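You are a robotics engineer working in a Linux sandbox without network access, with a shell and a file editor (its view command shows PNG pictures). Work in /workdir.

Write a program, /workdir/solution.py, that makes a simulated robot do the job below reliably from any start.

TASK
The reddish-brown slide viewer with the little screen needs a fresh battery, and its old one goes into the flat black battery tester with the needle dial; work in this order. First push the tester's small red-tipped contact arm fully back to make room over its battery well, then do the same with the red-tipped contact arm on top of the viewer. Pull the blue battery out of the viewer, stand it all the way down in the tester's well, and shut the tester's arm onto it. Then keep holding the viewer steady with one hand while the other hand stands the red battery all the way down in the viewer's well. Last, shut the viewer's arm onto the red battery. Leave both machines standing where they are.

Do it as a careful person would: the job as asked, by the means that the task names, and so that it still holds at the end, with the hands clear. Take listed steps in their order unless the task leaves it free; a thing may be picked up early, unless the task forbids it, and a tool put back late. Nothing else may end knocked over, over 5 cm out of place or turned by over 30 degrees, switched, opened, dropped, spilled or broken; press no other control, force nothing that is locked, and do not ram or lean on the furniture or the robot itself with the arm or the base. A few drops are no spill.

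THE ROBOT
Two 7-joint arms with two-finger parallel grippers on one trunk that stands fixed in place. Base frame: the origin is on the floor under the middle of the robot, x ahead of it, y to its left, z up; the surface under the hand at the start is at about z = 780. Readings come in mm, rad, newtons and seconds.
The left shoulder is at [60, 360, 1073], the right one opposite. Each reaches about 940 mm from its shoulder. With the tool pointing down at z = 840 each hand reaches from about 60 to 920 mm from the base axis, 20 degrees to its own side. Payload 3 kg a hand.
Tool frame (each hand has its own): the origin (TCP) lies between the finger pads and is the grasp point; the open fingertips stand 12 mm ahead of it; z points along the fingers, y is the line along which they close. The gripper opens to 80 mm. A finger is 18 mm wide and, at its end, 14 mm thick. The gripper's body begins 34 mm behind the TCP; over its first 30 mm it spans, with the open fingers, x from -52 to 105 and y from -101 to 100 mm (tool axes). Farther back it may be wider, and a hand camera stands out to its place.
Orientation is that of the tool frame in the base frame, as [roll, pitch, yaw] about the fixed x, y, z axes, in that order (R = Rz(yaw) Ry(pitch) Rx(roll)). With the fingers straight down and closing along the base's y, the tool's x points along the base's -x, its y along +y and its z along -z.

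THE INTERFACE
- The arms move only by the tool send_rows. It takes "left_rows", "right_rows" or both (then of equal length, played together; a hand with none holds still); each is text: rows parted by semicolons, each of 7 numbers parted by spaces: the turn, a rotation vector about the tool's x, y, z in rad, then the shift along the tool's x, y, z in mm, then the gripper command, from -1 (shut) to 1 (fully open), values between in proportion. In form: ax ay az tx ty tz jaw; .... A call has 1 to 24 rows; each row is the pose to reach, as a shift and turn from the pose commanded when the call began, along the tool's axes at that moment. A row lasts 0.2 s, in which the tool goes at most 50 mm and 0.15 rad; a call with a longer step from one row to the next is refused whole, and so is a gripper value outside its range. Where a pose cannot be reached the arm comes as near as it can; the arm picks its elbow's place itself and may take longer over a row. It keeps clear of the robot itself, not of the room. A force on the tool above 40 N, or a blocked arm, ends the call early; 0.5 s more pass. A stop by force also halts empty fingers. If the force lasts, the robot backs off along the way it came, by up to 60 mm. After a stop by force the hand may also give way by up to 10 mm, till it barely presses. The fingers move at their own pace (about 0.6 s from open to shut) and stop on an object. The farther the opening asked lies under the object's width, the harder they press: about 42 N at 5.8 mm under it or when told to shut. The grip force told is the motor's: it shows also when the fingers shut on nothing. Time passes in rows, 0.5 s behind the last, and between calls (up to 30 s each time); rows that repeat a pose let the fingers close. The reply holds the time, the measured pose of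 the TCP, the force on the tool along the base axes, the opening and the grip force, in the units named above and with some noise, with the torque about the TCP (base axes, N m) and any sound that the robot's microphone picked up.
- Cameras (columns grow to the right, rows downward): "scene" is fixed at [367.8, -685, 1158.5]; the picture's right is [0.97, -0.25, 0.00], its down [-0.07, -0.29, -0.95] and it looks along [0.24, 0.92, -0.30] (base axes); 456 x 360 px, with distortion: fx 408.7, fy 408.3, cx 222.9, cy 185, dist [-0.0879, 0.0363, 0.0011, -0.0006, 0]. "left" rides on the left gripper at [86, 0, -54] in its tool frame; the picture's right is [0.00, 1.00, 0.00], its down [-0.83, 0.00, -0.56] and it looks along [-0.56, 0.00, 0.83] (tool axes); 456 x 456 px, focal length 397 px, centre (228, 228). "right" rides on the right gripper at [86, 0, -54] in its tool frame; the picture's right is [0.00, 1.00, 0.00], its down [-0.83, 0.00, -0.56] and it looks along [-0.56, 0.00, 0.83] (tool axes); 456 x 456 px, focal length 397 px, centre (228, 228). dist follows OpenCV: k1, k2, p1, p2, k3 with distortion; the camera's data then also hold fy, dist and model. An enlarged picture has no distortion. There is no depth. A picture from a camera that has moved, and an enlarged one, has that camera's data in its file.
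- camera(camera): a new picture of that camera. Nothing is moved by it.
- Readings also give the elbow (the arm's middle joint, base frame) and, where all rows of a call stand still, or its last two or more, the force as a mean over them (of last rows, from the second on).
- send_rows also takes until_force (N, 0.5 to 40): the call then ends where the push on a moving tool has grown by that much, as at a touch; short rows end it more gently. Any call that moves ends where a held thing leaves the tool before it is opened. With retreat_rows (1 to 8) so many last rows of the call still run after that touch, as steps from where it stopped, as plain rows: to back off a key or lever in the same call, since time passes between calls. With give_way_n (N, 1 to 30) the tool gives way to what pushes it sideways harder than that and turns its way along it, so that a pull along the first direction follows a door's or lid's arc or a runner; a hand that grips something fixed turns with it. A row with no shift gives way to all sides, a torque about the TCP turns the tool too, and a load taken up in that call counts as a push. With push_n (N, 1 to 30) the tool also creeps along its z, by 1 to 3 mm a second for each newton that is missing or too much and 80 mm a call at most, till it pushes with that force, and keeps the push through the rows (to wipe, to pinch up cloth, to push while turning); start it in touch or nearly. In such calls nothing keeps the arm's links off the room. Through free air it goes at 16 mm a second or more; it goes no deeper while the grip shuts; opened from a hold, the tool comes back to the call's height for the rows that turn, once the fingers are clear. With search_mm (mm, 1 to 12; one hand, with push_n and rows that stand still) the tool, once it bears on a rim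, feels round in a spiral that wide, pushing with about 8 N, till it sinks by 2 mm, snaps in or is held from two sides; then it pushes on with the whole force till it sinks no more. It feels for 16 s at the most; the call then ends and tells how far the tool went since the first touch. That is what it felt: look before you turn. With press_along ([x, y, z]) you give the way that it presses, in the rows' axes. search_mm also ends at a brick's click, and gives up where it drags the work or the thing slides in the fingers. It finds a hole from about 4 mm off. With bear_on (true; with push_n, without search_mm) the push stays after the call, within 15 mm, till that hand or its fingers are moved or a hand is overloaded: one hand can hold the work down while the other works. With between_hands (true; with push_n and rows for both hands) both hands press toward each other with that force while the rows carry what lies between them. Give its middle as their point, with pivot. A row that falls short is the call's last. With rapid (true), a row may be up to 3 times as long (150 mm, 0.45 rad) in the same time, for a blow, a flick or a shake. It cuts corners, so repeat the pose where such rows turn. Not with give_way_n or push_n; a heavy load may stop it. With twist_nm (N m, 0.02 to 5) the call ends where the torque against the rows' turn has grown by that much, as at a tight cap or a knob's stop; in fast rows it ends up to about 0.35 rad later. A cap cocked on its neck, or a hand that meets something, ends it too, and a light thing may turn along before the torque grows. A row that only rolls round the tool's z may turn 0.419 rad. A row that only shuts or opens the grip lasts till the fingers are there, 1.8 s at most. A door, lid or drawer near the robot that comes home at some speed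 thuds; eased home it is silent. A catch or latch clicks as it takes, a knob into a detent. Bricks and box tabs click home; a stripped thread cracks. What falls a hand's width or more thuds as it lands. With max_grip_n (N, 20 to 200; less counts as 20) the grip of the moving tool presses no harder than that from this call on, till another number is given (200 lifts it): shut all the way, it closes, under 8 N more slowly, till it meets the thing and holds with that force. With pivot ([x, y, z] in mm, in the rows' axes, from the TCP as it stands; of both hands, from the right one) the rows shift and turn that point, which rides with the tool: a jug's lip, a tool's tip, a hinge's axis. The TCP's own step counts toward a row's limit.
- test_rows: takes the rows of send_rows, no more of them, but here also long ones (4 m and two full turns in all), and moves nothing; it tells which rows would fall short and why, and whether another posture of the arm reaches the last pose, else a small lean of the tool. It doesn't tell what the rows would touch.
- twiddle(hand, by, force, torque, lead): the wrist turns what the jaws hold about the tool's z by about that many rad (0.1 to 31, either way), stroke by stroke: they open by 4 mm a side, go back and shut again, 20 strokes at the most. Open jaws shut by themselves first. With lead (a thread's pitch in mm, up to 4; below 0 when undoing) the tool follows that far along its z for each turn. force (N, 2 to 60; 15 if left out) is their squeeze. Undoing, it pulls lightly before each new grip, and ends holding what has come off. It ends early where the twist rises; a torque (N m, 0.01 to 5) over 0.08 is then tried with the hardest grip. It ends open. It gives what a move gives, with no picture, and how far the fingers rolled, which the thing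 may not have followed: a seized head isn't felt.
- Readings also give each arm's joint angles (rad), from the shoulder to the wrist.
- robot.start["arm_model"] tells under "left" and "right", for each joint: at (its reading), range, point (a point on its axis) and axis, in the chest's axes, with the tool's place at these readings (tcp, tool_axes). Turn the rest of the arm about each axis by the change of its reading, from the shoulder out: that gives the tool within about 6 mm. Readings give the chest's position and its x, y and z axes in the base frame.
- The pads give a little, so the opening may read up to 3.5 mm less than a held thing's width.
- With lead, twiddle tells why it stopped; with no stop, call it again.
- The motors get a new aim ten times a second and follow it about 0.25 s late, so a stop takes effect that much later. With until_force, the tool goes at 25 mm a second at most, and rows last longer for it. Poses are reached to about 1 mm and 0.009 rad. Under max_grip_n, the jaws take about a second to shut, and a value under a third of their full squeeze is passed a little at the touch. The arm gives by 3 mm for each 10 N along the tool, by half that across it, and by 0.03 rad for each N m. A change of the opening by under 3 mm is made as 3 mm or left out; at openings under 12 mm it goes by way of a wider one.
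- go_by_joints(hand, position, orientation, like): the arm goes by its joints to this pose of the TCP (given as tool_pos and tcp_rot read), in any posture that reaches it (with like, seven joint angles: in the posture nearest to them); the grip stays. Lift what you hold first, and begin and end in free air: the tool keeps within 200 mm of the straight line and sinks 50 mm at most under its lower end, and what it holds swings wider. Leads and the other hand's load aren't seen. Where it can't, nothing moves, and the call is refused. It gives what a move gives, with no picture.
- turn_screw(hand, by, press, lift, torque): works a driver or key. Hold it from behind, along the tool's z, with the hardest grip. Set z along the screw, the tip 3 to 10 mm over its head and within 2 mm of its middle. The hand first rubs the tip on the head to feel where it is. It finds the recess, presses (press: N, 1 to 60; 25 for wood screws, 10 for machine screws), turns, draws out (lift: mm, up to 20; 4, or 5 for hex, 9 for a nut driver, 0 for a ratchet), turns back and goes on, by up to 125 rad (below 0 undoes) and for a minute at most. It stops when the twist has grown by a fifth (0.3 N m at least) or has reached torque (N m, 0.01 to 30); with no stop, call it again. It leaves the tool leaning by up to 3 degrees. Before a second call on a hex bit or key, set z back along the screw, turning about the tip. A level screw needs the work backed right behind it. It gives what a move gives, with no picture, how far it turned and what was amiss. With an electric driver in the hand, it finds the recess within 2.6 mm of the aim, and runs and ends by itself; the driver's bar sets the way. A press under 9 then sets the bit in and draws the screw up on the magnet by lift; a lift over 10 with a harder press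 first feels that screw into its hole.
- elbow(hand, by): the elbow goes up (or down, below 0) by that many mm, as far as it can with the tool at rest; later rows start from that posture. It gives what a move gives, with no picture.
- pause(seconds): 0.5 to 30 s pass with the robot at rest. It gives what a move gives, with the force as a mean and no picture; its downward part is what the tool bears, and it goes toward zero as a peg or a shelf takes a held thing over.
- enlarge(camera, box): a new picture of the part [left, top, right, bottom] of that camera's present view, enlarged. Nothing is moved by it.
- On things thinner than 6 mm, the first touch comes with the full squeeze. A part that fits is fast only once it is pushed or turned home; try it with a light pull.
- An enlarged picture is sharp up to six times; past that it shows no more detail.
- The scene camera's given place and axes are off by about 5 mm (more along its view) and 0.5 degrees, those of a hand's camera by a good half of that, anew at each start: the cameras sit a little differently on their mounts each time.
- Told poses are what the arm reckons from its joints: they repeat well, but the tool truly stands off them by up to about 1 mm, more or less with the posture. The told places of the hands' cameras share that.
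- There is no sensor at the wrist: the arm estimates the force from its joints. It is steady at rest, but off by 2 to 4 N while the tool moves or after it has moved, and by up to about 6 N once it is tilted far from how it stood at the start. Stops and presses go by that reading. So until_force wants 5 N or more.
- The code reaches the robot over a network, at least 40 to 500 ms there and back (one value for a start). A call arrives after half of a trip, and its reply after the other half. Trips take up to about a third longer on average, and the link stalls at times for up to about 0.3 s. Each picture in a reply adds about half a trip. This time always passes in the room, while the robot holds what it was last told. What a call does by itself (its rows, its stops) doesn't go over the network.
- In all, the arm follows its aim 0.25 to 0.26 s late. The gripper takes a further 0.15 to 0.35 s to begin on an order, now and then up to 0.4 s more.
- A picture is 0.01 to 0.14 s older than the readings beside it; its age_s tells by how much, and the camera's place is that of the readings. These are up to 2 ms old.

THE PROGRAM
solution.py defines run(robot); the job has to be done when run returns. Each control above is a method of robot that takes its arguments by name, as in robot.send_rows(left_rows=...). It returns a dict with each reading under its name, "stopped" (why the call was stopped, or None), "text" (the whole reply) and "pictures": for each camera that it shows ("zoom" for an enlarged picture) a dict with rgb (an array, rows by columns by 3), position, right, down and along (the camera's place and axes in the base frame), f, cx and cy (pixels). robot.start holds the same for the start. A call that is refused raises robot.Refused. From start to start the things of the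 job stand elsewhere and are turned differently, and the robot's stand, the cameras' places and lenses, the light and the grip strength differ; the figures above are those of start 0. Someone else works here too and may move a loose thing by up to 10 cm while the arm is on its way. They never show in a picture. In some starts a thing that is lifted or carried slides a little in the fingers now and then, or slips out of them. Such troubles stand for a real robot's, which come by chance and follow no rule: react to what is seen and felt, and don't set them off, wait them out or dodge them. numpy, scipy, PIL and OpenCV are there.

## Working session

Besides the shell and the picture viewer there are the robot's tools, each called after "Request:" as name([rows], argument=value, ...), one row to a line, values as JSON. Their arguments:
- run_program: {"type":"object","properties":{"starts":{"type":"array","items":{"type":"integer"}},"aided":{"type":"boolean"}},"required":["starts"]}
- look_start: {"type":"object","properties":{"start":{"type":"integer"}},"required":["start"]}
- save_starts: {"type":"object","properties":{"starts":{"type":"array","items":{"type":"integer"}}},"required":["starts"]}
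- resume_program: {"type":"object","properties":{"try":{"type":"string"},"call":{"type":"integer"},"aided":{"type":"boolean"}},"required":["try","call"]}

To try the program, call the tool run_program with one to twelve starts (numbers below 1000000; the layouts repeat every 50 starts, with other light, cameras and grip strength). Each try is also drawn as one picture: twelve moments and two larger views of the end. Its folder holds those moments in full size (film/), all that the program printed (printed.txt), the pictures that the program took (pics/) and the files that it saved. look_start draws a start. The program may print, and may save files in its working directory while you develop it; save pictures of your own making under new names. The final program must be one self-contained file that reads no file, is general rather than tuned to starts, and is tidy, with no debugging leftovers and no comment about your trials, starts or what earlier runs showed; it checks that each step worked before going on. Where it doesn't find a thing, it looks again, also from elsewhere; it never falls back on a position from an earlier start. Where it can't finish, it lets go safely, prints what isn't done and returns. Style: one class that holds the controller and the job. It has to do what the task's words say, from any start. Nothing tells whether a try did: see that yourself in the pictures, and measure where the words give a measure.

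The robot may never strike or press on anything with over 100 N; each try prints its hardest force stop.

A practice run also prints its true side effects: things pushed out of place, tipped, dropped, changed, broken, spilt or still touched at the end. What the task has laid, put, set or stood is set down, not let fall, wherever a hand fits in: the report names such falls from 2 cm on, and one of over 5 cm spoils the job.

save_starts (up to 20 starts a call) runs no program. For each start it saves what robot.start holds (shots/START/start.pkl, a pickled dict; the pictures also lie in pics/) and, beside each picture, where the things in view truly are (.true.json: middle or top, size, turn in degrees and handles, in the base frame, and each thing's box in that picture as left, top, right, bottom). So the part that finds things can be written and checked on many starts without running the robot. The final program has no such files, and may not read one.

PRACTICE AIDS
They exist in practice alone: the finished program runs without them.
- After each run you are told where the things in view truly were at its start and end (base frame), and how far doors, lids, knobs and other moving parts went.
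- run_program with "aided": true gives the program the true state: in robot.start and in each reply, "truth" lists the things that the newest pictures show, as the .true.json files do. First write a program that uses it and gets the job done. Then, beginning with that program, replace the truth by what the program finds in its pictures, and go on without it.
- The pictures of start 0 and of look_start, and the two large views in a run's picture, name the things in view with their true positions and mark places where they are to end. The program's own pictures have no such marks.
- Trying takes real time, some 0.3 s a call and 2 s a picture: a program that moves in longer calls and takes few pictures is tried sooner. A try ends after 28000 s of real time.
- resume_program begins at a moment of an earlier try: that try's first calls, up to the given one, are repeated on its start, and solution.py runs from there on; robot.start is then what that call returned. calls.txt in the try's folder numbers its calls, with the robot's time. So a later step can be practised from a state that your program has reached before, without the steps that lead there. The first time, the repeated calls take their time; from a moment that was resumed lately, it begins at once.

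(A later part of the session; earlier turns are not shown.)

```bash
cd /workdir; cat src/40_see*
```

```text
    # ---------------------------------------------------------------- seeing

    def view(self, hand):
        """A picture of the hand's camera, with the camera's told place and the arms that may be in its way."""
        picture = self.robot.camera(camera=hand)["pictures"][hand]
        rgb, place = picture["rgb"].astype("f4"), np.array(picture["position"])
        balls = [self.balls(side, self.joints(side)[None], self.state[side + "_gripper_width"]) for side in HANDS]
        centres, radii = np.vstack([b[0][0] for b in balls]), np.hstack([b[1] for b in balls])
        apart = (np.linalg.norm(centres - place, axis=1) > radii) & (radii > 5)
        return dict(hand=hand, rgb=rgb, logs=np.log(rgb + 10), place=place, centres=centres[apart], radii=radii[apart],
                    boxes=self.hand_boxes("left") + self.hand_boxes("right"),
                    axes=np.stack([picture[key] for key in ("right", "down", "along")], 1),
                    f=picture["f"], middle=np.array([picture["cx"], picture["cy"]]) - 0.5)

    def eye(self, view, mount=None):
        """The camera's place and axes, corrected by how it sits on its mount."""
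        mount = self.mount[view["hand"]] if mount is None else mount
        return view["place"] + view["axes"] @ mount[:3], view["axes"] @ Rotation.from_rotvec(mount[3:]).as_matrix()

    def pixels(self, view, points, mount=None):
        place, axes = self.eye(view, mount)
        local = (points - place) @ axes
        return view["middle"] + view["f"] * local[..., :2] / np.maximum(local[..., 2:], 1)

    def in_sight(self, view, points, own):
        """Which points lie in the picture with nothing before them; own names the boxes that they belong to."""
        rays = self.eye(view)[0] - points
        clear = (np.abs(self.pixels(view, points) - view["middle"]) < view["middle"] - 5).all(1)
        for owner, part, origin, axes, low, high in view["boxes"] + self.boxes():
            if not own(owner, part):
                bounds = (np.array([low, high])[:, None] - (points - origin) @ axes) / (rays @ axes + 1e-9)
                clear &= np.minimum(bounds.max(0).min(1), 1) < np.maximum(bounds.min(0).max(1), 0.01)
        offsets = view["centres"] - points[:, None]
        nearest = np.clip(offsets @ rays[..., None] / (rays * rays).sum(1)[:, None, None], 0, 1) * rays[:, None]
        return clear & (np.linalg.norm(offsets - nearest, axis=2) > 0.9 * view["radii"]).all(1)

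    def scan(self, view, figure, guesses, shifts, width):
        """The guesses, best first, each shifted so that its figure lies on edges to within width mm."""
        width = max(1.2, width * view["f"] / np.linalg.norm(guesses[0][:3] - view["place"]))
        soft, scores = cv2.GaussianBlur(view["logs"], (0, 0), 0.6 * width), []
        for guess in guesses:
            lines = figure(guess)
            middles, lefts = across(self.pixels(view, lines[:, :2] + shifts[:, None, None]))
            rise = sample(soft, middles + width * lefts) - sample(soft, middles - width * lefts)
            scores.append(np.tanh((rise * lines[:, 2]).sum(-1) / 0.5).mean(1))
        order = np.argsort(-np.max(scores, 1))
        return [np.r_[guesses[i][:3] + shifts[scores[i].argmax()], guesses[i][3:]] for i in order]

    def match(self, view, lines, reach):
        """For each stroke the nearest clear edge within reach pixels: its pixel, normal, trust and greatest trust."""
        ends = self.pixels(view, lines[:, :2])
        middles, lefts = across(ends)
        steps = np.arange(-reach - 2, reach + 2.1, 0.5)
        rgb = sum(sample(view["rgb"], (k * ends[:, :1] + (1 - k) * ends[:, 1:]) + steps[:, None] * lefts[:, None])
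                  for k in (0.25, 0.5, 0.75)) / 3
        signal = (rgb / (rgb.mean(1, keepdims=True) + 10) * lines[:, None, 2]).sum(-1)
        rise = 6 * gaussian_filter1d(signal, 1.8, order=1, mode="nearest")
        before, at, after = rise[:, :-2], rise[:, 1:-1], rise[:, 2:]
        merit = np.tanh(at / 0.3) * ((at >= before) & (at > after)) * np.exp(-(steps[1:-1] / reach) ** 2 / 2)
        rows, best = np.arange(len(lines)), merit.argmax(1)
        before, at, after = before[rows, best], at[rows, best], after[rows, best]
        offsets = steps[best + 1] + np.clip(0.25 * (after - before) / (2 * at - before - after + 1e-9), -0.5, 0.5)
        worth = np.clip(np.linalg.norm(ends[:, 1] - ends[:, 0], axis=1) / 2.5, 0, 1)
        trust = worth * np.clip((at - 0.08) / 0.15, 0, 1) * (merit.max(1) > 0)
        return middles + offsets[:, None] * lefts, lefts, trust, worth

    def refine(self, view, figure, pose, prior, spread, own):
        """Fit a figure to the picture's edges. Gives its pose, how much of it shows and the share that fits."""
        shown = self.in_sight(view, figure(pose)[:, :2].mean(1), own)
        if not shown.any():
            return dict(UNSEEN, pose=pose)
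        scale = view["f"] / np.linalg.norm(pose[:3] - view["place"])

        def misfits(pose, mount=None):
            return ((self.pixels(view, figure(pose)[shown, :2].mean(1), mount) - targets) * lefts).sum(1)

        for reach in (2.0 + 1.5 * scale, 2.0 + 0.5 * scale, 2.0):
            targets, lefts, trust, worth = self.match(view, figure(pose)[shown], round(reach))
            pose = solve(misfits, trust, pose, prior, np.array(spread, float), reach / 2)
        good = trust * (np.abs(misfits(pose)) < 0.7 + 0.15 * scale)
        return dict(pose=pose, shown=worth.sum(), share=good.sum() / max(worth.sum(), 1),
                    misfits=misfits, trust=good, mask=shown)

    def sight_machine(self, view, name, near, slack=0.6):
        """Fit the marks on a machine's top to the picture, near a pose; at_well counts the well's fitting strokes."""
        coarse, fine = top_figure(name, 6), top_figure(name, 3)
        guesses = near + np.outer(np.linspace(-0.1, 0.1, 7), [0, 0, 0, 1])
        stride = 1.35 + slack / 4
        pose = self.scan(view, lambda pose: placed(coarse, pose[:3], about_z(pose[3])), guesses,
                         stride * combinations(range(-6, 7), range(-6, 7), [0]), 0.85 * stride)[0]
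        known, self.machine = self.machine, dict(self.machine, **{name: pose})
        fit = self.refine(view, lambda pose: placed(fine, pose[:3], about_z(pose[3])), pose,
                          np.r_[near[:2], TABLE, near[3]], (4, 4, slack, 0.06),
                          lambda owner, part: (owner, part) == (name, "body"))
        self.machine = known
        return dict(fit, at_well=fit["shown"] and fit["trust"] @ (fine[fit["mask"], 0, 0] > -20))

    def level(self, view, height):
        """A grid over the table at some height, the picture's colours there, and which of them it shows."""
        xs, ys = self.back + np.arange(-470, 130, GRID), np.arange(-600, 520, GRID)
        grid = combinations(xs, ys, [TABLE + height]).reshape(len(xs), len(ys), 3)
        pixels = self.pixels(view, grid)
        inside = (np.abs(pixels - view["middle"]) < view["middle"]).all(-1)
        return grid, sample(view["logs"], pixels), inside

    def seek_machine(self, view, name):
        """The best fit of a machine anywhere in the picture and turned any way."""
        grid, logs, inside = self.level(view, TOP[name])
        if not inside.any():
            return UNSEEN
        logs = (logs - np.median(logs[inside], axis=0)) * inside[..., None]
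        slopes = np.array(np.gradient(cv2.GaussianBlur(logs.mean(-1), (0, 0), 0.8)), "f4")
        slopes /= np.hypot(*slopes) + 0.08
        middle, yaws, scores = np.array([-35, -22, TOP[name]]), np.radians(np.arange(-180, 180, 4)), []
        marks = placed(top_figure(name, 2), -middle, np.eye(3))
        for yaw in yaws:
            lines = placed(marks, 0, about_z(yaw))
            middles, rights = across(lines[:, :2, :2] / GRID)
            kernel = np.zeros((71, 71, 2), "f4")
            np.add.at(kernel, tuple(np.rint(middles + 35).astype(int).T), -rights * lines[:, 2, :1])
            scores.append(sum(cv2.filter2D(slopes[k], -1, kernel[..., k]) for k in (0, 1)))
        scores, fits = np.array(scores) * (cv2.GaussianBlur(logs @ PAINT[name], (0, 0), 2) > 0.25), []
        for _ in range(4):
            turn, row, column = np.unravel_index(scores.argmax(), scores.shape)
            scores[:, max(row - 4, 0):row + 5, max(column - 4, 0):column + 5] = -np.inf
            pose = np.r_[grid[row, column] - about_z(yaws[turn]) @ middle, yaws[turn]]
            fits.append(self.sight_machine(view, name, pose, 4))
        return best_fit((fit for fit in fits if fit["at_well"] > 8), 40)

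    def fit_mount(self, hand, name, fits):
        """Find how the camera sits on its mount from fits of one machine in pictures from all round."""
        def misfits(values):
            return np.concatenate([fit["misfits"](np.r_[values[:2], TABLE, values[2]], values[3:]) for fit in fits])

        prior = np.r_[fits[0]["pose"][[0, 1, 3]], np.zeros(6)]
        values, spread = prior, np.array([10, 10, 0.1, 3, 3, 4, 0.006, 0.006, 0.006])
        for tolerance in (50, 3, 1):
            values = solve(misfits, np.concatenate([fit["trust"] for fit in fits]), values, prior, spread, tolerance)
        self.machine[name], self.mount[hand] = np.r_[values[:2], TABLE, values[2]], values[3:]

    def sight_arm(self, view, name):
        """Fit the red tip of a machine's contact arm to the picture; the pose's last value is the arm's angle."""
        origin, axes = self.frame(name)

        def corners(pose):
            return pose[:3] + TIP_CORNERS @ arm_axes(pose[3]) @ axes.T

        def outline(pose):
            hull = cv2.convexHull(self.pixels(view, corners(pose)).astype("f4"), clockwise=True, returnPoints=False)
            return np.append(hull, hull[0])

        guesses = [np.r_[origin + axes @ hinge(name), angle] for angle in np.radians(np.arange(-2, 104, 1.5))]
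        pose = self.scan(view, lambda pose: strokes(corners(pose)[outline(pose)], TINT["red"], 2), guesses,
                         np.zeros((1, 3)), 0.7)[0]
        lines = strokes(TIP_CORNERS[outline(pose)], TINT["red"], 2)
        fit = self.refine(view, lambda pose: placed(lines, pose[:3], axes @ arm_axes(pose[3]).T), pose, pose,
                          (0.1, 0.1, 0.1, 0.1), lambda owner, part: (owner, part) == (name, "arm"))
        tips = self.pixels(view, np.array([corners(fit["pose"] + [0, 0, 0, turn]).mean(0) for turn in (0, 0.05)]))
        return dict(fit, telling=np.linalg.norm(tips[1] - tips[0]))

    def sight_cell(self, view, colour, guesses, shifts, spread, owner=None, tries=1):
        """Fit a battery to the picture, starting from the likeliest of the guesses and shifts."""
        eye = self.eye(view)[0]

        def figure(pose):
            return cell_figure(colour, pose, eye)

        def own(whose, part):
            return part == "cell" and whose in (colour, owner)

        poses = self.scan(view, figure, guesses, shifts, 1.2)[:tries]
        return best_fit(self.refine(view, figure, pose, pose, spread, own) for pose in poses)

    def sight_loose(self, view, colour, near):
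        """Fit a battery that stands or lies close to a pose, either way round."""
        steps, lying = np.arange(-15, 15.1, 1.5), lies(near)
        swivels = np.outer(np.linspace(-0.3, 0.3, 7) if lying else [0], [0, 0, 0, 1, 0])
        return best_fit(self.sight_cell(view, colour, pose + swivels, combinations(steps, steps, [0]),
                                        (4, 4, 0.5, 0.1 * lying, 0), tries=2) for pose in (near, upended(near)))

    def sight_in_well(self, view, colour, name):
        steps = np.arange(-2, 2.1, 1)
        return self.sight_cell(view, colour, [cell_pose(self.frame(name)[0] + FLOOR[name] * UP, UP)],
                               combinations(steps, steps, [0]), (1, 1, 0.5, 0, 0), name)

    def sight_load(self, view, colour):
        """Fit the battery in the camera's own hand, unless seen end-on; it may have slid, turned or be upside down."""
        tcp, turn = self.tool(view["hand"])
        foot, axis = np.array(self.carried[view["hand"]]) @ turn.T
        if np.linalg.norm(np.cross(self.eye(view)[0] - tcp - foot, axis)) < 2.2 * CELL_RADIUS:
            return UNSEEN
        ahead = np.cross(turn[:, 1], UP)
        heading, tilt, guesses = np.arctan2(ahead[1], ahead[0]), np.arctan2(axis @ ahead, axis[2]), []
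        for angle in np.linspace(-0.5, 0.5, 21):
            middle = Rotation.from_rotvec(angle * turn[:, 1]).apply(foot + axis * CELL_LENGTH / 2)
            guesses.append(np.r_[tcp + middle, heading, tilt + angle])
        steps, axes = np.arange(-2, 2.1, 1), [ahead, UP, turn[:, 1]]
        shifts = combinations(steps, steps, steps) @ axes
        kept = self.sight_cell(view, colour, guesses[10:11], shifts, (1, 1, 1, 0, 0.001), view["hand"])
        shifts = combinations(np.arange(-9, 9.1, 1.2), np.arange(-12, 6.1, 1.5), steps[1:-1]) @ axes
        slid, turned = (self.sight_cell(view, colour, poses, shifts, (3, 3, 3, 0, 0.1), view["hand"], tries=8)
                        for poses in (guesses, [upended(guesses[10])]))
        if turned["share"] > max(kept["share"], slid["share"]) + 0.15:
            return turned
        return slid if (slid["share"] - kept["share"]) * slid["shown"] > 6 else kept

    def support(self, place):
        """The height above the table of what lies beneath a place."""
        for name in self.machine:
            origin, axes = self.frame(name)
            local = ((place - origin) @ axes)[:2]
            if (local > BODY[name][0][:2]).all() and (local < BODY[name][1][:2]).all():
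                return TOP[name]
        return 0.0

    def patches(self, view, tint, height, count):
        """The places at some height where small patches stand out most by a tint."""
        grid, logs, inside = self.level(view, height)
        raised = cv2.morphologyEx(cv2.GaussianBlur(logs @ tint, (0, 0), 1), cv2.MORPH_TOPHAT, np.ones((19, 19)))
        amount, spots = cv2.GaussianBlur(np.clip(raised - 0.1, 0, 0.5), (0, 0), 2.5) * inside, []
        while amount.max() > 0.04 and len(spots) < count:
            spots.append(grid.reshape(-1, 3)[amount.argmax()])
            amount[np.linalg.norm(grid - spots[-1], axis=-1) < 28] = 0
        return spots

    def has_colour(self, view, colour, pose):
        """Whether the near side of a battery's label has no other colour, and far more of this than its silver top."""
        foot, axis = cell_ends(pose)
        near = np.cross(axis, np.cross(self.eye(view)[0] - foot, axis))
        label = foot + CELL_RADIUS * near / np.linalg.norm(near) + np.outer(np.arange(8, 34, 2), axis)
        top = foot + GRIP_HEIGHT * axis * (axis[2] > -0.5)
        logs, channel = sample(view["logs"], self.pixels(view, np.vstack([label, top]))), TINT[colour].argmax()
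        leads = logs[:-1, channel] - np.delete(logs[:-1], channel, 1).max(1)
        tints = (logs[:-1] - logs[-1]) @ TINT[colour]
        return np.percentile(leads, 70) > -0.1 and np.percentile(tints, 70) > VIVID[colour]

    def seek_cell(self, view, colour):
        """The best fit of a battery that stands or lies anywhere on the table or on a machine."""
        eye, fits = self.eye(view)[0], []
        shifts = combinations(range(-15, 16, 2), range(-15, 16, 2), [0])
        labels, caps = self.patches(view, TINT[colour], 18, 8), self.patches(view, SILVER, CAP, 8)
        for number, spot in enumerate(labels + caps):
            for height in (0, *TOP.values()):
                x, y, z = spot + (eye - spot) * height / (eye - spot)[2]
                if self.support(np.array([x, y, z])) == height:
                    standing = [np.array([x, y, TABLE + height + CELL_LENGTH / 2, 0, tilt]) for tilt in (0, np.pi)]
                    lying = [np.array([x, y, TABLE + height + CELL_RADIUS, heading, np.pi / 2])
                             for heading in np.radians(np.arange(0, 360, 12))]
                    fits += [self.sight_cell(view, colour, guesses, shifts, (4, 4, 1.5, turn, 0))
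                             for guesses, turn in ((standing, 0), (lying, 0.1))[:1 + (number < len(labels))]]
        return best_fit(fit for fit in fits if self.has_colour(view, colour, fit["pose"]))

    def sight_clutter(self, far, near, middle):
        """Points that fill the other things round a place, from two pictures taken one behind the other."""
        span = np.arange(-300, 300, GRID / 2)
        grid = combinations(middle[0] - span, middle[1] + span, [TABLE]).reshape(len(span), -1, 3).swapaxes(0, 1)
        pair = [cv2.GaussianBlur(sample(view["logs"], self.pixels(view, grid)), (0, 0), 0.8) for view in (far, near)]
        matcher = cv2.StereoSGBM_create(-4, 32, 5, 600, 4000, 1, 15, 10, speckleWindowSize=60, speckleRange=2)
        shifts = matcher.compute(*(cv2.convertScaleAbs(logs, alpha=70, beta=-150) for logs in pair)) / 16 * GRID / 2
        shares = shifts / (shifts + np.linalg.norm(far["place"] - near["place"]))
        tops = (grid + shares[..., None] * (self.eye(far)[0] - grid))[::3, ::3].reshape(-1, 3)
        tops = tops[self.room_gaps(tops[:, None], np.zeros(1), lambda owner, part: owner == "table") > 10]
        points = (tops[:, None] - np.outer(np.arange(0, 100, 6), UP)).reshape(-1, 3)
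        heights = points[:, 2] - TABLE
        return points[(heights > 13) & (heights < self.crowding(points, 20))]
```

```bash
cd /workdir; ls runs/046_start607 | head -20; tail -60 runs/046_start607/log.txt | cut -c1-220; echo; tail -50 runs/046_start624/log.txt | cut -c1-220; cat dev/aid.py; cat dev/replay.py
```

```text
01_left_looks.pkl
02_right_looks.pkl
03_left_looks.pkl
04_left_calibrate.pkl
05_left_calibrate.pkl
06_left_calibrate.pkl
07_right_calibrate.pkl
08_right_calibrate.pkl
09_right_calibrate.pkl
10_right_survey.pkl
11_left_hold.pkl
12_right_swing.pkl
13_right_check_arm.pkl
14_left_hold.pkl
15_right_swing.pkl
16_right_check_arm.pkl
17_left_hold.pkl
18_right_pull.pkl
19_left_looks.pkl
20_right_looks.pkl
  431  816 218   = sight_loose #64 red [836.3 -86.6 791.0 38.7 1.571] -> fit(81 0.71 [829.2 -97.7 790.8 41.8 1.571]) ERR -0.8 -0.7 -2.2 tilt 90.0 TRUE 90
  432  818 219  > pick red viewer
  435  823 221   = sight_loose #65 red [829.2 -97.7 790.8 41.8 1.571] -> fit(67 0.71 [836.3 -86.9 790.9 45.0 1.571]) ERR 6.3 10.1 -2.1 tilt 90.0 TRUE 90
  437  825 222  > pick red viewer
  437  826 222   > measure_clutter [836.3 -86.9]
  440  831 223    = overlook right 826.35 -86.85 -> True 
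  442  834 225    = overlook right 746.35 -86.85 -> True 
  449  848 229   = sight_loose #68 red [836.3 -86.9 790.9 45.0 1.571] -> fit(68 0.57 [830.6 -96.7 791.2 48.1 1.571]) ERR 0.6 0.3 -1.8 tilt 90.0 TRUE 90
  451  850 230  > pick red viewer
  460  863 235   = sight_loose #69 red [830.6 -96.7 791.2 48.1 1.571] -> fit(81 0.73 [829.1 -97.3 791.1 48.1 1.571]) ERR -0.9 -0.3 -1.9 tilt 90.0 TRUE 90
  463  867 237   = sight_loose #70 red [829.1 -97.3 791.1 48.1 1.571] -> fit(68 0.68 [835.9 -86.8 791.4 51.3 1.571]) ERR 5.9 10.2 -1.6 tilt 90.0 TRUE 90
  466  870 238  > pick red viewer
  469  876 241   = sight_loose #71 red [835.9 -86.8 791.4 51.3 1.571] -> fit(81 0.71 [829.3 -97.6 791.2 54.4 1.571]) ERR -0.7 -0.6 -1.8 tilt 90.0 TRUE 90
  471  878 242  > pick red viewer
  474  882 245   = sight_loose #72 red [829.3 -97.6 791.2 54.4 1.571] -> fit(81 0.72 [829.3 -97.4 791.0 54.4 1.571]) ERR -0.7 -0.4 -2.0 tilt 90.0 TRUE 90
  478  887 247   = sight_loose #73 red [829.3 -97.4 791.0 54.4 1.571] -> fit(68 0.66 [836.1 -86.8 791.2 57.5 1.571]) ERR 6.1 10.2 -1.8 tilt 90.0 TRUE 90
  480  889 248  > pick red viewer
  483  895 250   = sight_loose #74 red [836.1 -86.8 791.2 57.5 1.571] -> fit(67 0.70 [836.1 -87.0 791.2 57.5 1.571]) ERR 6.1 10.0 -1.8 tilt 90.0 TRUE 90
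  487  899 252   = sight_loose #75 red [836.1 -87.0 791.2 57.5 1.571] -> fit(82 0.68 [829.0 -97.5 791.2 60.7 1.571]) ERR -1.0 -0.5 -1.8 tilt 90.0 TRUE 90
  489  901 253  > pick red viewer
  492  906 256   = sight_loose #76 red [829.0 -97.5 791.2 60.7 1.571] -> fit(67 0.70 [836.4 -87.1 791.2 63.8 1.571]) ERR 6.4 9.9 -1.8 tilt 90.0 TRUE 90
  494  908 257  > pick red viewer
  496  912 260   = sight_loose #77 red [836.4 -87.1 791.2 63.8 1.571] -> fit(81 0.71 [828.9 -97.4 791.0 67.0 1.571]) ERR -1.1 -0.4 -2.0 tilt 90.0 TRUE 90
  498  914 261  > pick red viewer
  502  922 264   = sight_loose #78 red [828.9 -97.4 791.0 67.0 1.571] -> fit(81 0.71 [829.5 -97.4 790.9 67.0 1.571]) ERR -0.5 -0.4 -2.1 tilt 90.0 TRUE 90
  506  927 266   = sight_loose #79 red [829.5 -97.4 790.9 67.0 1.571] -> fit(68 0.68 [836.3 -86.8 791.3 70.1 1.571]) ERR 6.3 10.2 -1.7 tilt 90.0 TRUE 90
  509  930 267  > pick red viewer
  513  937 270   = sight_loose #80 red [836.3 -86.8 791.3 70.1 1.571] -> fit(81 0.70 [828.9 -97.9 791.1 73.2 1.571]) ERR -1.1 -0.9 -1.9 tilt 90.0 TRUE 90
  515  939 271  > pick red viewer
  518  943 274   = sight_loose #81 red [828.9 -97.9 791.1 73.2 1.571] -> fit(67 0.71 [836.2 -86.8 791.1 76.4 1.571]) ERR 6.2 10.2 -1.9 tilt 90.0 TRUE 90
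  520  945 275  > pick red viewer
  522  949 277   = sight_loose #82 red [836.2 -86.8 791.1 76.4 1.571] -> fit(67 0.70 [836.3 -87.0 791.0 76.4 1.571]) ERR 6.3 10.0 -2.0 tilt 90.0 TRUE 90
  526  955 279   = sight_loose #83 red [836.3 -87.0 791.0 76.4 1.571] -> fit(82 0.66 [828.7 -97.6 791.1 79.5 1.571]) ERR -1.3 -0.6 -1.9 tilt 90.0 TRUE 90
  528  958 280  > pick red viewer
  531  963 282   = sight_loose #84 red [828.7 -97.6 791.1 79.5 1.571] -> fit(80 0.72 [829.2 -97.6 790.9 79.5 1.571]) ERR -0.8 -0.6 -2.1 tilt 90.0 TRUE 90
  534  968 284   = sight_loose #85 red [829.2 -97.6 790.9 79.5 1.571] -> fit(68 0.69 [836.2 -86.9 791.2 82.7 1.571]) ERR 6.2 10.1 -1.8 tilt 90.0 TRUE 90
  537  971 285  > pick red viewer
  540  978 287   = sight_loose #86 red [836.2 -86.9 791.2 82.7 1.571] -> fit(66 0.70 [836.6 -86.9 791.1 82.7 1.571]) ERR 6.6 10.1 -1.9 tilt 90.0 TRUE 90
  544  983 289   = sight_loose #87 red [836.6 -86.9 791.1 82.7 1.571] -> fit(68 0.68 [836.4 -86.7 791.2 82.7 1.571]) ERR 6.4 10.3 -1.8 tilt 90.0 TRUE 90
  551  995 292   = grasp right [836.4 -86.7 791.2 82.7 1.571] 880.15 -> None w 24.6
  551  995 292  > insert right red viewer
  551  995 292   = pair_up viewer _ -> (None, None) 
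  551  995 292   = pair_up viewer _ -> (None, None) 
  551  995 292   = pair_up viewer _ -> (None, None) 
  551  995 292   = pair_up viewer _ -> (None, None) 
  551  995 292   > set_down right red
  568 1027 297    STOP set_down stopped in row 24 (right hand): the force on the tool changed by as much as was asked; the commanded pose now  short [-0.315 0.081 -5.320] F [1.4, 0.5, 1.7]
  572 1033 299    = release right 46.60 882.58 -> None 
  572 1034 300   = sight_arm #88 viewer -> fit(0 0.00 [709.0 -158.4 874.9 1.065] tell 25.5) deg 61.0 TRUE 100.0
  575 1038 301   = face viewer 0.50 -> right 
  575 1039 302   = sight_machine #89 viewer fit(104 0.95 [694.0 -144.1 779.4 -2.256]) ERR 1.0 0.9 -0.6 yaw -0.2
  575 1039 302   = sight_arm #89 viewer -> fit(36 0.36 [709.8 -157.0 874.4 1.758] tell 3.1) deg 100.7 TRUE 100.0
  577 1041 303   = face viewer 0.50 -> right 
  577 1042 304   = sight_machine #90 viewer fit(104 0.96 [694.0 -144.0 779.4 -2.255]) ERR 1.0 1.0 -0.6 yaw -0.2
  577 1042 304   = sight_arm #90 viewer -> fit(36 0.36 [709.8 -156.9 874.3 1.752] tell 3.1) deg 100.4 TRUE 100.0
  581 1046 305   = face viewer 0.50 -> left 
  581 1047 306   = sight_machine #91 viewer fit(104 0.96 [691.3 -146.0 779.7 -2.258]) ERR -1.7 -1.0 -0.3 yaw -0.4
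  581 1047 306   = sight_arm #91 viewer -> fit(34 0.64 [707.1 -159.0 874.8 1.742] tell 2.8) deg 99.8 TRUE 100.0
  581 1047 306  < insert right red viewer -> False 
  581 1047 306  > stand_clear red

  268  515 146   STOP pick stopped in row 10 (right hand): the force on the tool changed by as much as was asked; the commanded pose now  short [-0.869 0.534 -16.0] F [1.1, 0.8, 1.0]
  269  517 147  > pick blue tester
  278  533 150   = sight_loose #41 blue [807.5 -304.3 792.1 3.132 1.571] -> fit(63 0.88 [807.6 -305.4 792.2 3.134 1.571]) ERR 0.6 0.6 -0.8 tilt 90.0 TRUE 90
  281  539 151   STOP pick stopped in row 11 (right hand): the force on the tool changed by as much as was asked; the commanded pose now  short [-0.534 -0.009 -15.1] F [-0.5, 1.2, 1.5]
  282  541 152  > pick blue tester
  285  547 154   = sight_loose #42 blue [807.6 -305.4 792.2 3.134 1.571] -> fit(63 0.90 [807.6 -305.6 792.2 3.135 1.571]) ERR 0.6 0.4 -0.8 tilt 90.0 TRUE 90
  288  553 155   STOP pick stopped in row 11 (right hand): the force on the tool changed by as much as was asked; the commanded pose now  short [-0.761 -0.311 -15.1] F [-1.4, 0.3, 0.7]
  289  555 156  > pick blue tester
  292  561 158   = sight_loose #43 blue [807.6 -305.6 792.2 3.135 1.571] -> fit(63 0.90 [807.6 -305.5 792.1 3.126 1.571]) ERR 0.6 0.5 -0.9 tilt 90.0 TRUE 90
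  295  567 159   STOP pick stopped in row 11 (right hand): the force on the tool changed by as much as was asked; the commanded pose now  short [-0.944 0.445 -15.5] F [0.0, 2.7, 1.3]
  296  569 160  > pick blue tester
  298  575 162   = sight_loose #44 blue [807.6 -305.5 792.1 3.126 1.571] -> fit(63 0.89 [807.5 -305.4 792.2 3.132 1.571]) ERR 0.5 0.6 -0.8 tilt 90.0 TRUE 90
  301  580 163   STOP pick stopped in row 11 (right hand): the force on the tool changed by as much as was asked; the commanded pose now  short [-0.563 -0.018 -15.4] F [-0.1, -1.1, 1.7]
  302  582 164  > pick blue tester
  305  589 166   = sight_loose #45 blue [807.5 -305.4 792.2 3.132 1.571] -> fit(63 0.90 [807.5 -305.7 792.1 3.125 1.571]) ERR 0.5 0.3 -0.9 tilt 90.0 TRUE 90
  308  594 167   STOP pick stopped in row 10 (right hand): the force on the tool changed by as much as was asked; the commanded pose now  short [-0.628 0.071 -15.8] F [-1.9, 0.4, 0.8]
  309  596 168  > pick blue tester
  312  602 170   = sight_loose #46 blue [807.5 -305.7 792.1 3.125 1.571] -> fit(63 0.89 [807.5 -305.4 792.1 3.128 1.571]) ERR 0.5 0.6 -0.9 tilt 90.0 TRUE 90
  314  607 171   STOP pick stopped in row 10 (right hand): the force on the tool changed by as much as was asked; the commanded pose now  short [-0.153 -0.386 -15.4] F [0.1, 1.7, 0.3]
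  316  609 172  > pick blue tester
  320  617 175   = sight_loose #47 blue [807.5 -305.4 792.1 3.128 1.571] -> fit(63 0.90 [807.8 -305.5 792.2 3.130 1.571]) ERR 0.8 0.5 -0.8 tilt 90.0 TRUE 90
  323  622 176   STOP pick stopped in row 11 (right hand): the force on the tool changed by as much as was asked; the commanded pose now  short [-0.686 -1.155 -15.8] F [2.1, 0.6, 1.2]
  324  625 177  > pick blue tester
  334  643 181   = sight_loose #48 blue [807.8 -305.5 792.2 3.130 1.571] -> fit(63 0.90 [807.4 -304.3 792.2 3.138 1.571]) ERR 0.4 1.7 -0.8 tilt 90.0 TRUE 90
  337  649 182   STOP pick stopped in row 11 (right hand): the force on the tool changed by as much as was asked; the commanded pose now  short [-0.670 0.135 -15.1] F [1.1, 1.6, 1.1]
  338  651 183  > pick blue tester
  348  668 187   = sight_loose #49 blue [807.4 -304.3 792.2 3.138 1.571] -> fit(63 0.91 [807.6 -305.4 792.2 3.127 1.571]) ERR 0.6 0.6 -0.8 tilt 90.0 TRUE 90
  351  672 188   STOP pick stopped in row 11 (right hand): the force on the tool changed by as much as was asked; the commanded pose now  short [-0.604 -0.881 -15.2] F [0.3, 0.0, -0.5]
  352  674 189  > pick blue tester
  352  676 189   > measure_clutter [807.6 -305.4]
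  360  686 190    = overlook right 797.60 -305.44 -> True 
  361  689 192    = overlook right 717.60 -305.44 -> True 
  371  707 196   = sight_loose #52 blue [807.6 -305.4 792.2 3.127 1.571] -> fit(68 0.67 [807.3 -305.4 792.1 3.133 1.571]) ERR 0.3 0.6 -0.9 tilt 90.0 TRUE 90
  374  713 197   STOP pick stopped in row 11 (right hand): the force on the tool changed by as much as was asked; the commanded pose now  short [-0.363 -0.206 -10.2] F [-2.8, 0.6, 0.3]
  375  715 198  > pick blue tester
  382  726 201   = sight_loose #53 blue [807.3 -305.4 792.1 3.133 1.571] -> fit(63 0.89 [807.5 -305.4 792.1 3.127 1.571]) ERR 0.5 0.6 -0.9 tilt 90.0 TRUE 90
  385  731 202   STOP pick stopped in row 10 (right hand): the force on the tool changed by as much as was asked; the commanded pose now  short [-0.916 -0.032 -15.6] F [-1.5, 1.8, 1.2]
  386  733 203  > pick blue tester
  389  739 205   = sight_loose #54 blue [807.5 -305.4 792.1 3.127 1.571] -> fit(63 0.89 [807.7 -305.4 792.1 3.133 1.571]) ERR 0.7 0.6 -0.9 tilt 90.0 TRUE 90
  392  744 206   STOP pick stopped in row 10 (right hand): the force on the tool changed by as much as was asked; the commanded pose now  short [-0.101 0.053 -15.7] F [-1.2, 1.1, 3.3]
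  393  745 207  > pick blue tester
  395  751 209   = sight_loose #55 blue [807.7 -305.4 792.1 3.133 1.571] -> fit(63 0.90 [807.5 -305.3 792.2 3.129 1.571]) ERR 0.5 0.7 -0.8 tilt 90.0 TRUE 90
  398  755 210   STOP pick stopped in row 10 (right hand): the force on the tool changed by as much as was asked; the commanded pose now  short [-0.431 0.554 -15.5] F [-1.3, -0.5, 1.6]
  399  757 211  > pick blue tester
  402  763 213   = sight_loose #56 blue [807.5 -305.3 792.2 3.129 1.571] -> fit(63 0.89 [807.6 -305.5 792.2 3.129 1.571]) ERR 0.6 0.5 -0.8 tilt 90.0 TRUE 90
  405  768 214   STOP pick stopped in row 11 (right hand): the force on the tool changed by as much as was asked; the commanded pose now  short [-0.202 0.070 -15.2] F [-0.5, 1.5, 1.3]
  406  769 215  > pick blue tester
  408  774 217   = sight_loose #57 blue [807.6 -305.5 792.2 3.129 1.571] -> fit(63 0.90 [807.3 -305.5 792.1 3.130 1.571]) ERR 0.3 0.5 -0.9 tilt 90.0 TRUE 90
  411  778 218   STOP pick stopped in row 11 (right hand): the force on the tool changed by as much as was asked; the commanded pose now  short [-0.482 -0.305 -15.5] F [-0.3, 1.7, 0.3]
  413  780 219  > stand_clear blue


import pickle, time, sys, traceback
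T0=time.time();LOG=open('log.txt','w');DEPTH=[0];N=[0];TRUTH=[[]];B_=BatterySwap
def fmt(v):
        if 'rgb' in v: return '#%d'%v['n']
        if 'share' in v: return 'fit(%.0f %.2f %s%s)'%(v['shown'],v['share'],fmt(v.get('pose',0)),' tell %.1f'%v['telling'] if 'telling' in v else '')
        if 'cost' in v: return 'way(%s c%.0f lean%.2f%s)'%(v['hand'],v['cost'],np.arccos(-v['turn'][2,2]),' g%s'%fmt(v['grip']) if 'grip' in v else '')
        return '{'+', '.join('%s:%s'%(k,fmt(x)) for k,x in v.items())+'}'
    if isinstance(v,np.ndarray): return '['+' '.join(('%.1f' if abs(x)>7 else '%.3f')%x for x in v.ravel()[:9])+']'
    if isinstance(v,(tuple,list)): return '('+', '.join(map(fmt,v[:4]))+')'
    if callable(v): return '_'
    if isinstance(v,(float,np.floating)): return '%.2f'%v
    return str(v)
def log(self,*a): print('%5.0f %4d %3d'%(self.state['time_s'],time.time()-T0,CALLS[0]),' '*DEPTH[0],*a,file=LOG,flush=True)
CALLS=[0]
def wrap_(name,enter=False,extra=None):
    f=getattr(B_,name)
    def g(self,*a,**k):
        if enter: log(self,'>',name,*map(fmt,a))
        DEPTH[0]+=1
        try: r=f(self,*a,**k)
        finally: DEPTH[0]-=1
        if not enter or r is not None or extra: log(self,'<' if enter else '=',name,*map(fmt,a),'->',fmt(r),extra(self,r,*a) if extra else '')
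        return r
    setattr(B_,name,g)
def t_machine(self,r,view,name,*a):
    w=[t for t in view['truth'] if t['name'].startswith(name) and t['name'].endswith(' well')]
    if not w or 'pose' not in r: return ''
    e=r['pose'][:2]-w[0]['top'][:2];return 'ERR %.1f %.1f %.1f yaw %.1f'%(*e,r['pose'][2]-780,(np.degrees(r['pose'][3])-w[0]['yaw']+180)%360-180)
def t_arm(self,r,view,name):
    return ' '.join('deg %.1f TRUE %.1f'%(np.degrees(r['pose'][3]),t['now']) for t in view['truth'] if t['name']==name+' contact arm')
def t_cell(self,r,view,*a):
    B=[t for t in view['truth'] if t['name']=='battery']
    if not B or 'pose' not in r: return ''
    t=min(B,key=lambda t:np.linalg.norm(t['centre']-r['pose'][:3]));return 'ERR %.1f %.1f %.1f tilt %.1f TRUE %d'%(*(r['pose'][:3]-t['centre']),np.degrees(r['pose'][4]),t['tilt'])
for n in 'swing pull pick set_down lower insert find_machines find_cell calibrate hold stand_clear measure_clutter'.split(): wrap_(n,True)
for n in 'pair_up face overlook'.split(): wrap_(n)
wrap_('fit_mount',extra=lambda self,r,hand,name,f:fmt(self.mount[hand])+fmt(self.machine[name]))
wrap_('grasp',extra=lambda self,r,hand,*a:'w %.1f'%self.state[hand+'_gripper_width'])
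wrap_('release',extra=lambda self,r,hand,*a:'')
wrap_('seek_machine',extra=t_machine);wrap_('sight_arm',extra=t_arm)
for n in 'sight_loose sight_load sight_in_well seek_cell'.split(): wrap_(n,extra=t_cell)
_sm=B_.sight_machine
def _sm2(self,view,name,*a):
    r=_sm(self,view,name,*a)
    if sys._getframe(1).f_code.co_name!='seek_machine': log(self,'= sight_machine',fmt(view),name,fmt(r),t_machine(self,r,view,name))
    return r
B_.sight_machine=_sm2
_settle=B_.settle_aim
def _s2(self,hand,reply,place,turn):
    had=self.carrier();ok=_settle(self,hand,reply,place,turn);CALLS[0]+=1
    if reply['stopped']: log(self,'STOP',sys._getframe(2).f_code.co_name,reply['stopped'][:110],'short',fmt(place-self.tool(hand)[0]),'F',reply[hand+'_wrist_force'])
    elif not ok: log(self,'SHORT',sys._getframe(2).f_code.co_name,fmt(place-self.tool(hand)[0]),'F',reply[hand+'_wrist_force'])
    if had and not self.carrier(): log(self,'LOST',had)
    return ok
B_.settle_aim=_s2
_view=B_.view
def _v2(self,hand):
    cam=self.robot.camera;got=[]
    class P:
        def camera(s,**k): got.append(cam(**k));return got[0]
    real,self.robot=self.robot,P()
    try: v=_view(self,hand)
    finally: self.robot=real
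    T=got[0].get('truth') or [];T=T['things'] if isinstance(T,dict) else T
    N[0]+=1;CALLS[0]+=1;tag=sys._getframe(1).f_code.co_name;v.update(n=N[0],truth=T)
    pickle.dump(dict(pic=got[0]['pictures'][hand],truth=T,state={k:x for k,x in self.state.items() if k not in('pictures','truth','text')},hand=hand,tag=tag,
        me={k:getattr(self,k) for k in 'mount machine angle loaded loose carried back'.split()}),open('%02d_%s_%s.pkl'%(N[0],hand,tag),'wb'))
    return v
B_.view=_v2
_hop=B_.hop
def _h2(self,hand,goal,pose=None):
    real=self.robot
    if type(real).__name__=='P': return _hop(self,hand,goal,pose)
    class P:
        proxy=1;Refused=real.Refused
        def go_by_joints(s,**k):
            try: return real.go_by_joints(**k)
            except real.Refused as e:
                log(self,'REFUSED',hand,str(e)[:300],'from',fmt(self.joints(hand)),'to',fmt(np.array(k['like'])),'gaps',fmt(self.gaps(hand,np.linspace(self.joints(hand),k['like'],30)).min(0)));raise
    self.robot=P()
    try: return _hop(self,hand,goal,pose)
    finally: self.robot=real
B_.hop=_h2
_route=B_.route
def _r2(self,hand,goal):
    r=_route(self,hand,goal)
    if r is None: log(self,'NOROUTE',hand,fmt(self.gaps(hand,np.array([self.joints(hand),goal]))))
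    return r
B_.route=_r2
import sys,pickle,glob,re,numpy as np,cv2,time
sys.path.insert(0,'/workdir')
import solution as S
from solution import *
START=pickle.load(open('/workdir/shots/0/start.pkl','rb'))
class R:
    start=START
    class Refused(Exception): pass
def make(): return BatterySwap(R())
def truth_pose(T,name):
    w=[t for t in T if t['name'].endswith('well') and name in t['name']]
    return np.array([*w[0]['top'][:2],780,np.radians(w[0]['yaw'])]) if w else None
def load(b,f):
    d=pickle.load(open(f,'rb'));b.state=dict(START,**d['state']);T=d['truth']
    for name in('viewer','tester'):
        p=truth_pose(T,name)
        if p is not None:
            b.machine[name]=p
            b.loaded[name]=any(t['name']=='battery' and np.hypot(*(t['centre'][:2]-p[:2]))<5 and t['centre'][2]<780+FLOOR[name]+28 for t in T)
        for t in T:
            if t['name']==name+' contact arm': b.angle[name]=np.radians(t['now'])
    b.robot.camera=lambda camera:dict(pictures={camera:d['pic']})
    return d,b.view(d['hand'])
def draw(b,view,lines,mask=None,good=None,s=2):
    im=cv2.resize(view['rgb'].astype('u1'),None,fx=s,fy=s,interpolation=cv2.INTER_CUBIC)
    if mask is not None: lines=lines[mask]
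    P=(b.pixels(view,lines[:,:2].mean(1))+.5)*s-.5
    for i,p in enumerate(P): cv2.circle(im,(int(round(p[0]*16)),int(round(p[1]*16))),20,(0,255,0) if good is None or good[i]>.3 else (255,0,255),-1,cv2.LINE_AA,4)
    return im
def sheet(f,ims,cols):
    ims=list(ims)
    while len(ims)%cols: ims.append(ims[0]*0)
    cv2.imwrite(f,np.vstack([np.hstack(ims[i:i+cols]) for i in range(0,len(ims),cols)])[...,::-1])
def wrap(a): return (a+np.pi)%(2*np.pi)-np.pi
def load2(b,f):
    d=pickle.load(open(f,'rb'));b.state=dict(START,**d['state'])
    for k,v in d['me'].items(): setattr(b,k,v)
    b.robot.camera=lambda camera:dict(pictures={camera:d['pic']})
    return d,b.view(d['hand'])
def crop(b,view,figs,centre,half=70,s=4):
    c=np.rint(b.pixels(view,centre[None])[0]).astype(int);M=np.array([[s,0,-(c[0]-half-.5)*s-.5],[0,s,-(c[1]-half-.5)*s-.5]],float)
    im=cv2.warpAffine((255*(view['rgb']/255)**.6).astype('u1'),M,(2*half*s,2*half*s),flags=cv2.INTER_CUBIC)
    for lines,col in figs:
        for p in b.pixels(view,lines[:,:2].mean(1))@M[:,:2].T+M[:,2]: cv2.circle(im,(int(round(p[0]*16)),int(round(p[1]*16))),22,col,-1,cv2.LINE_AA,4)
    return im
```

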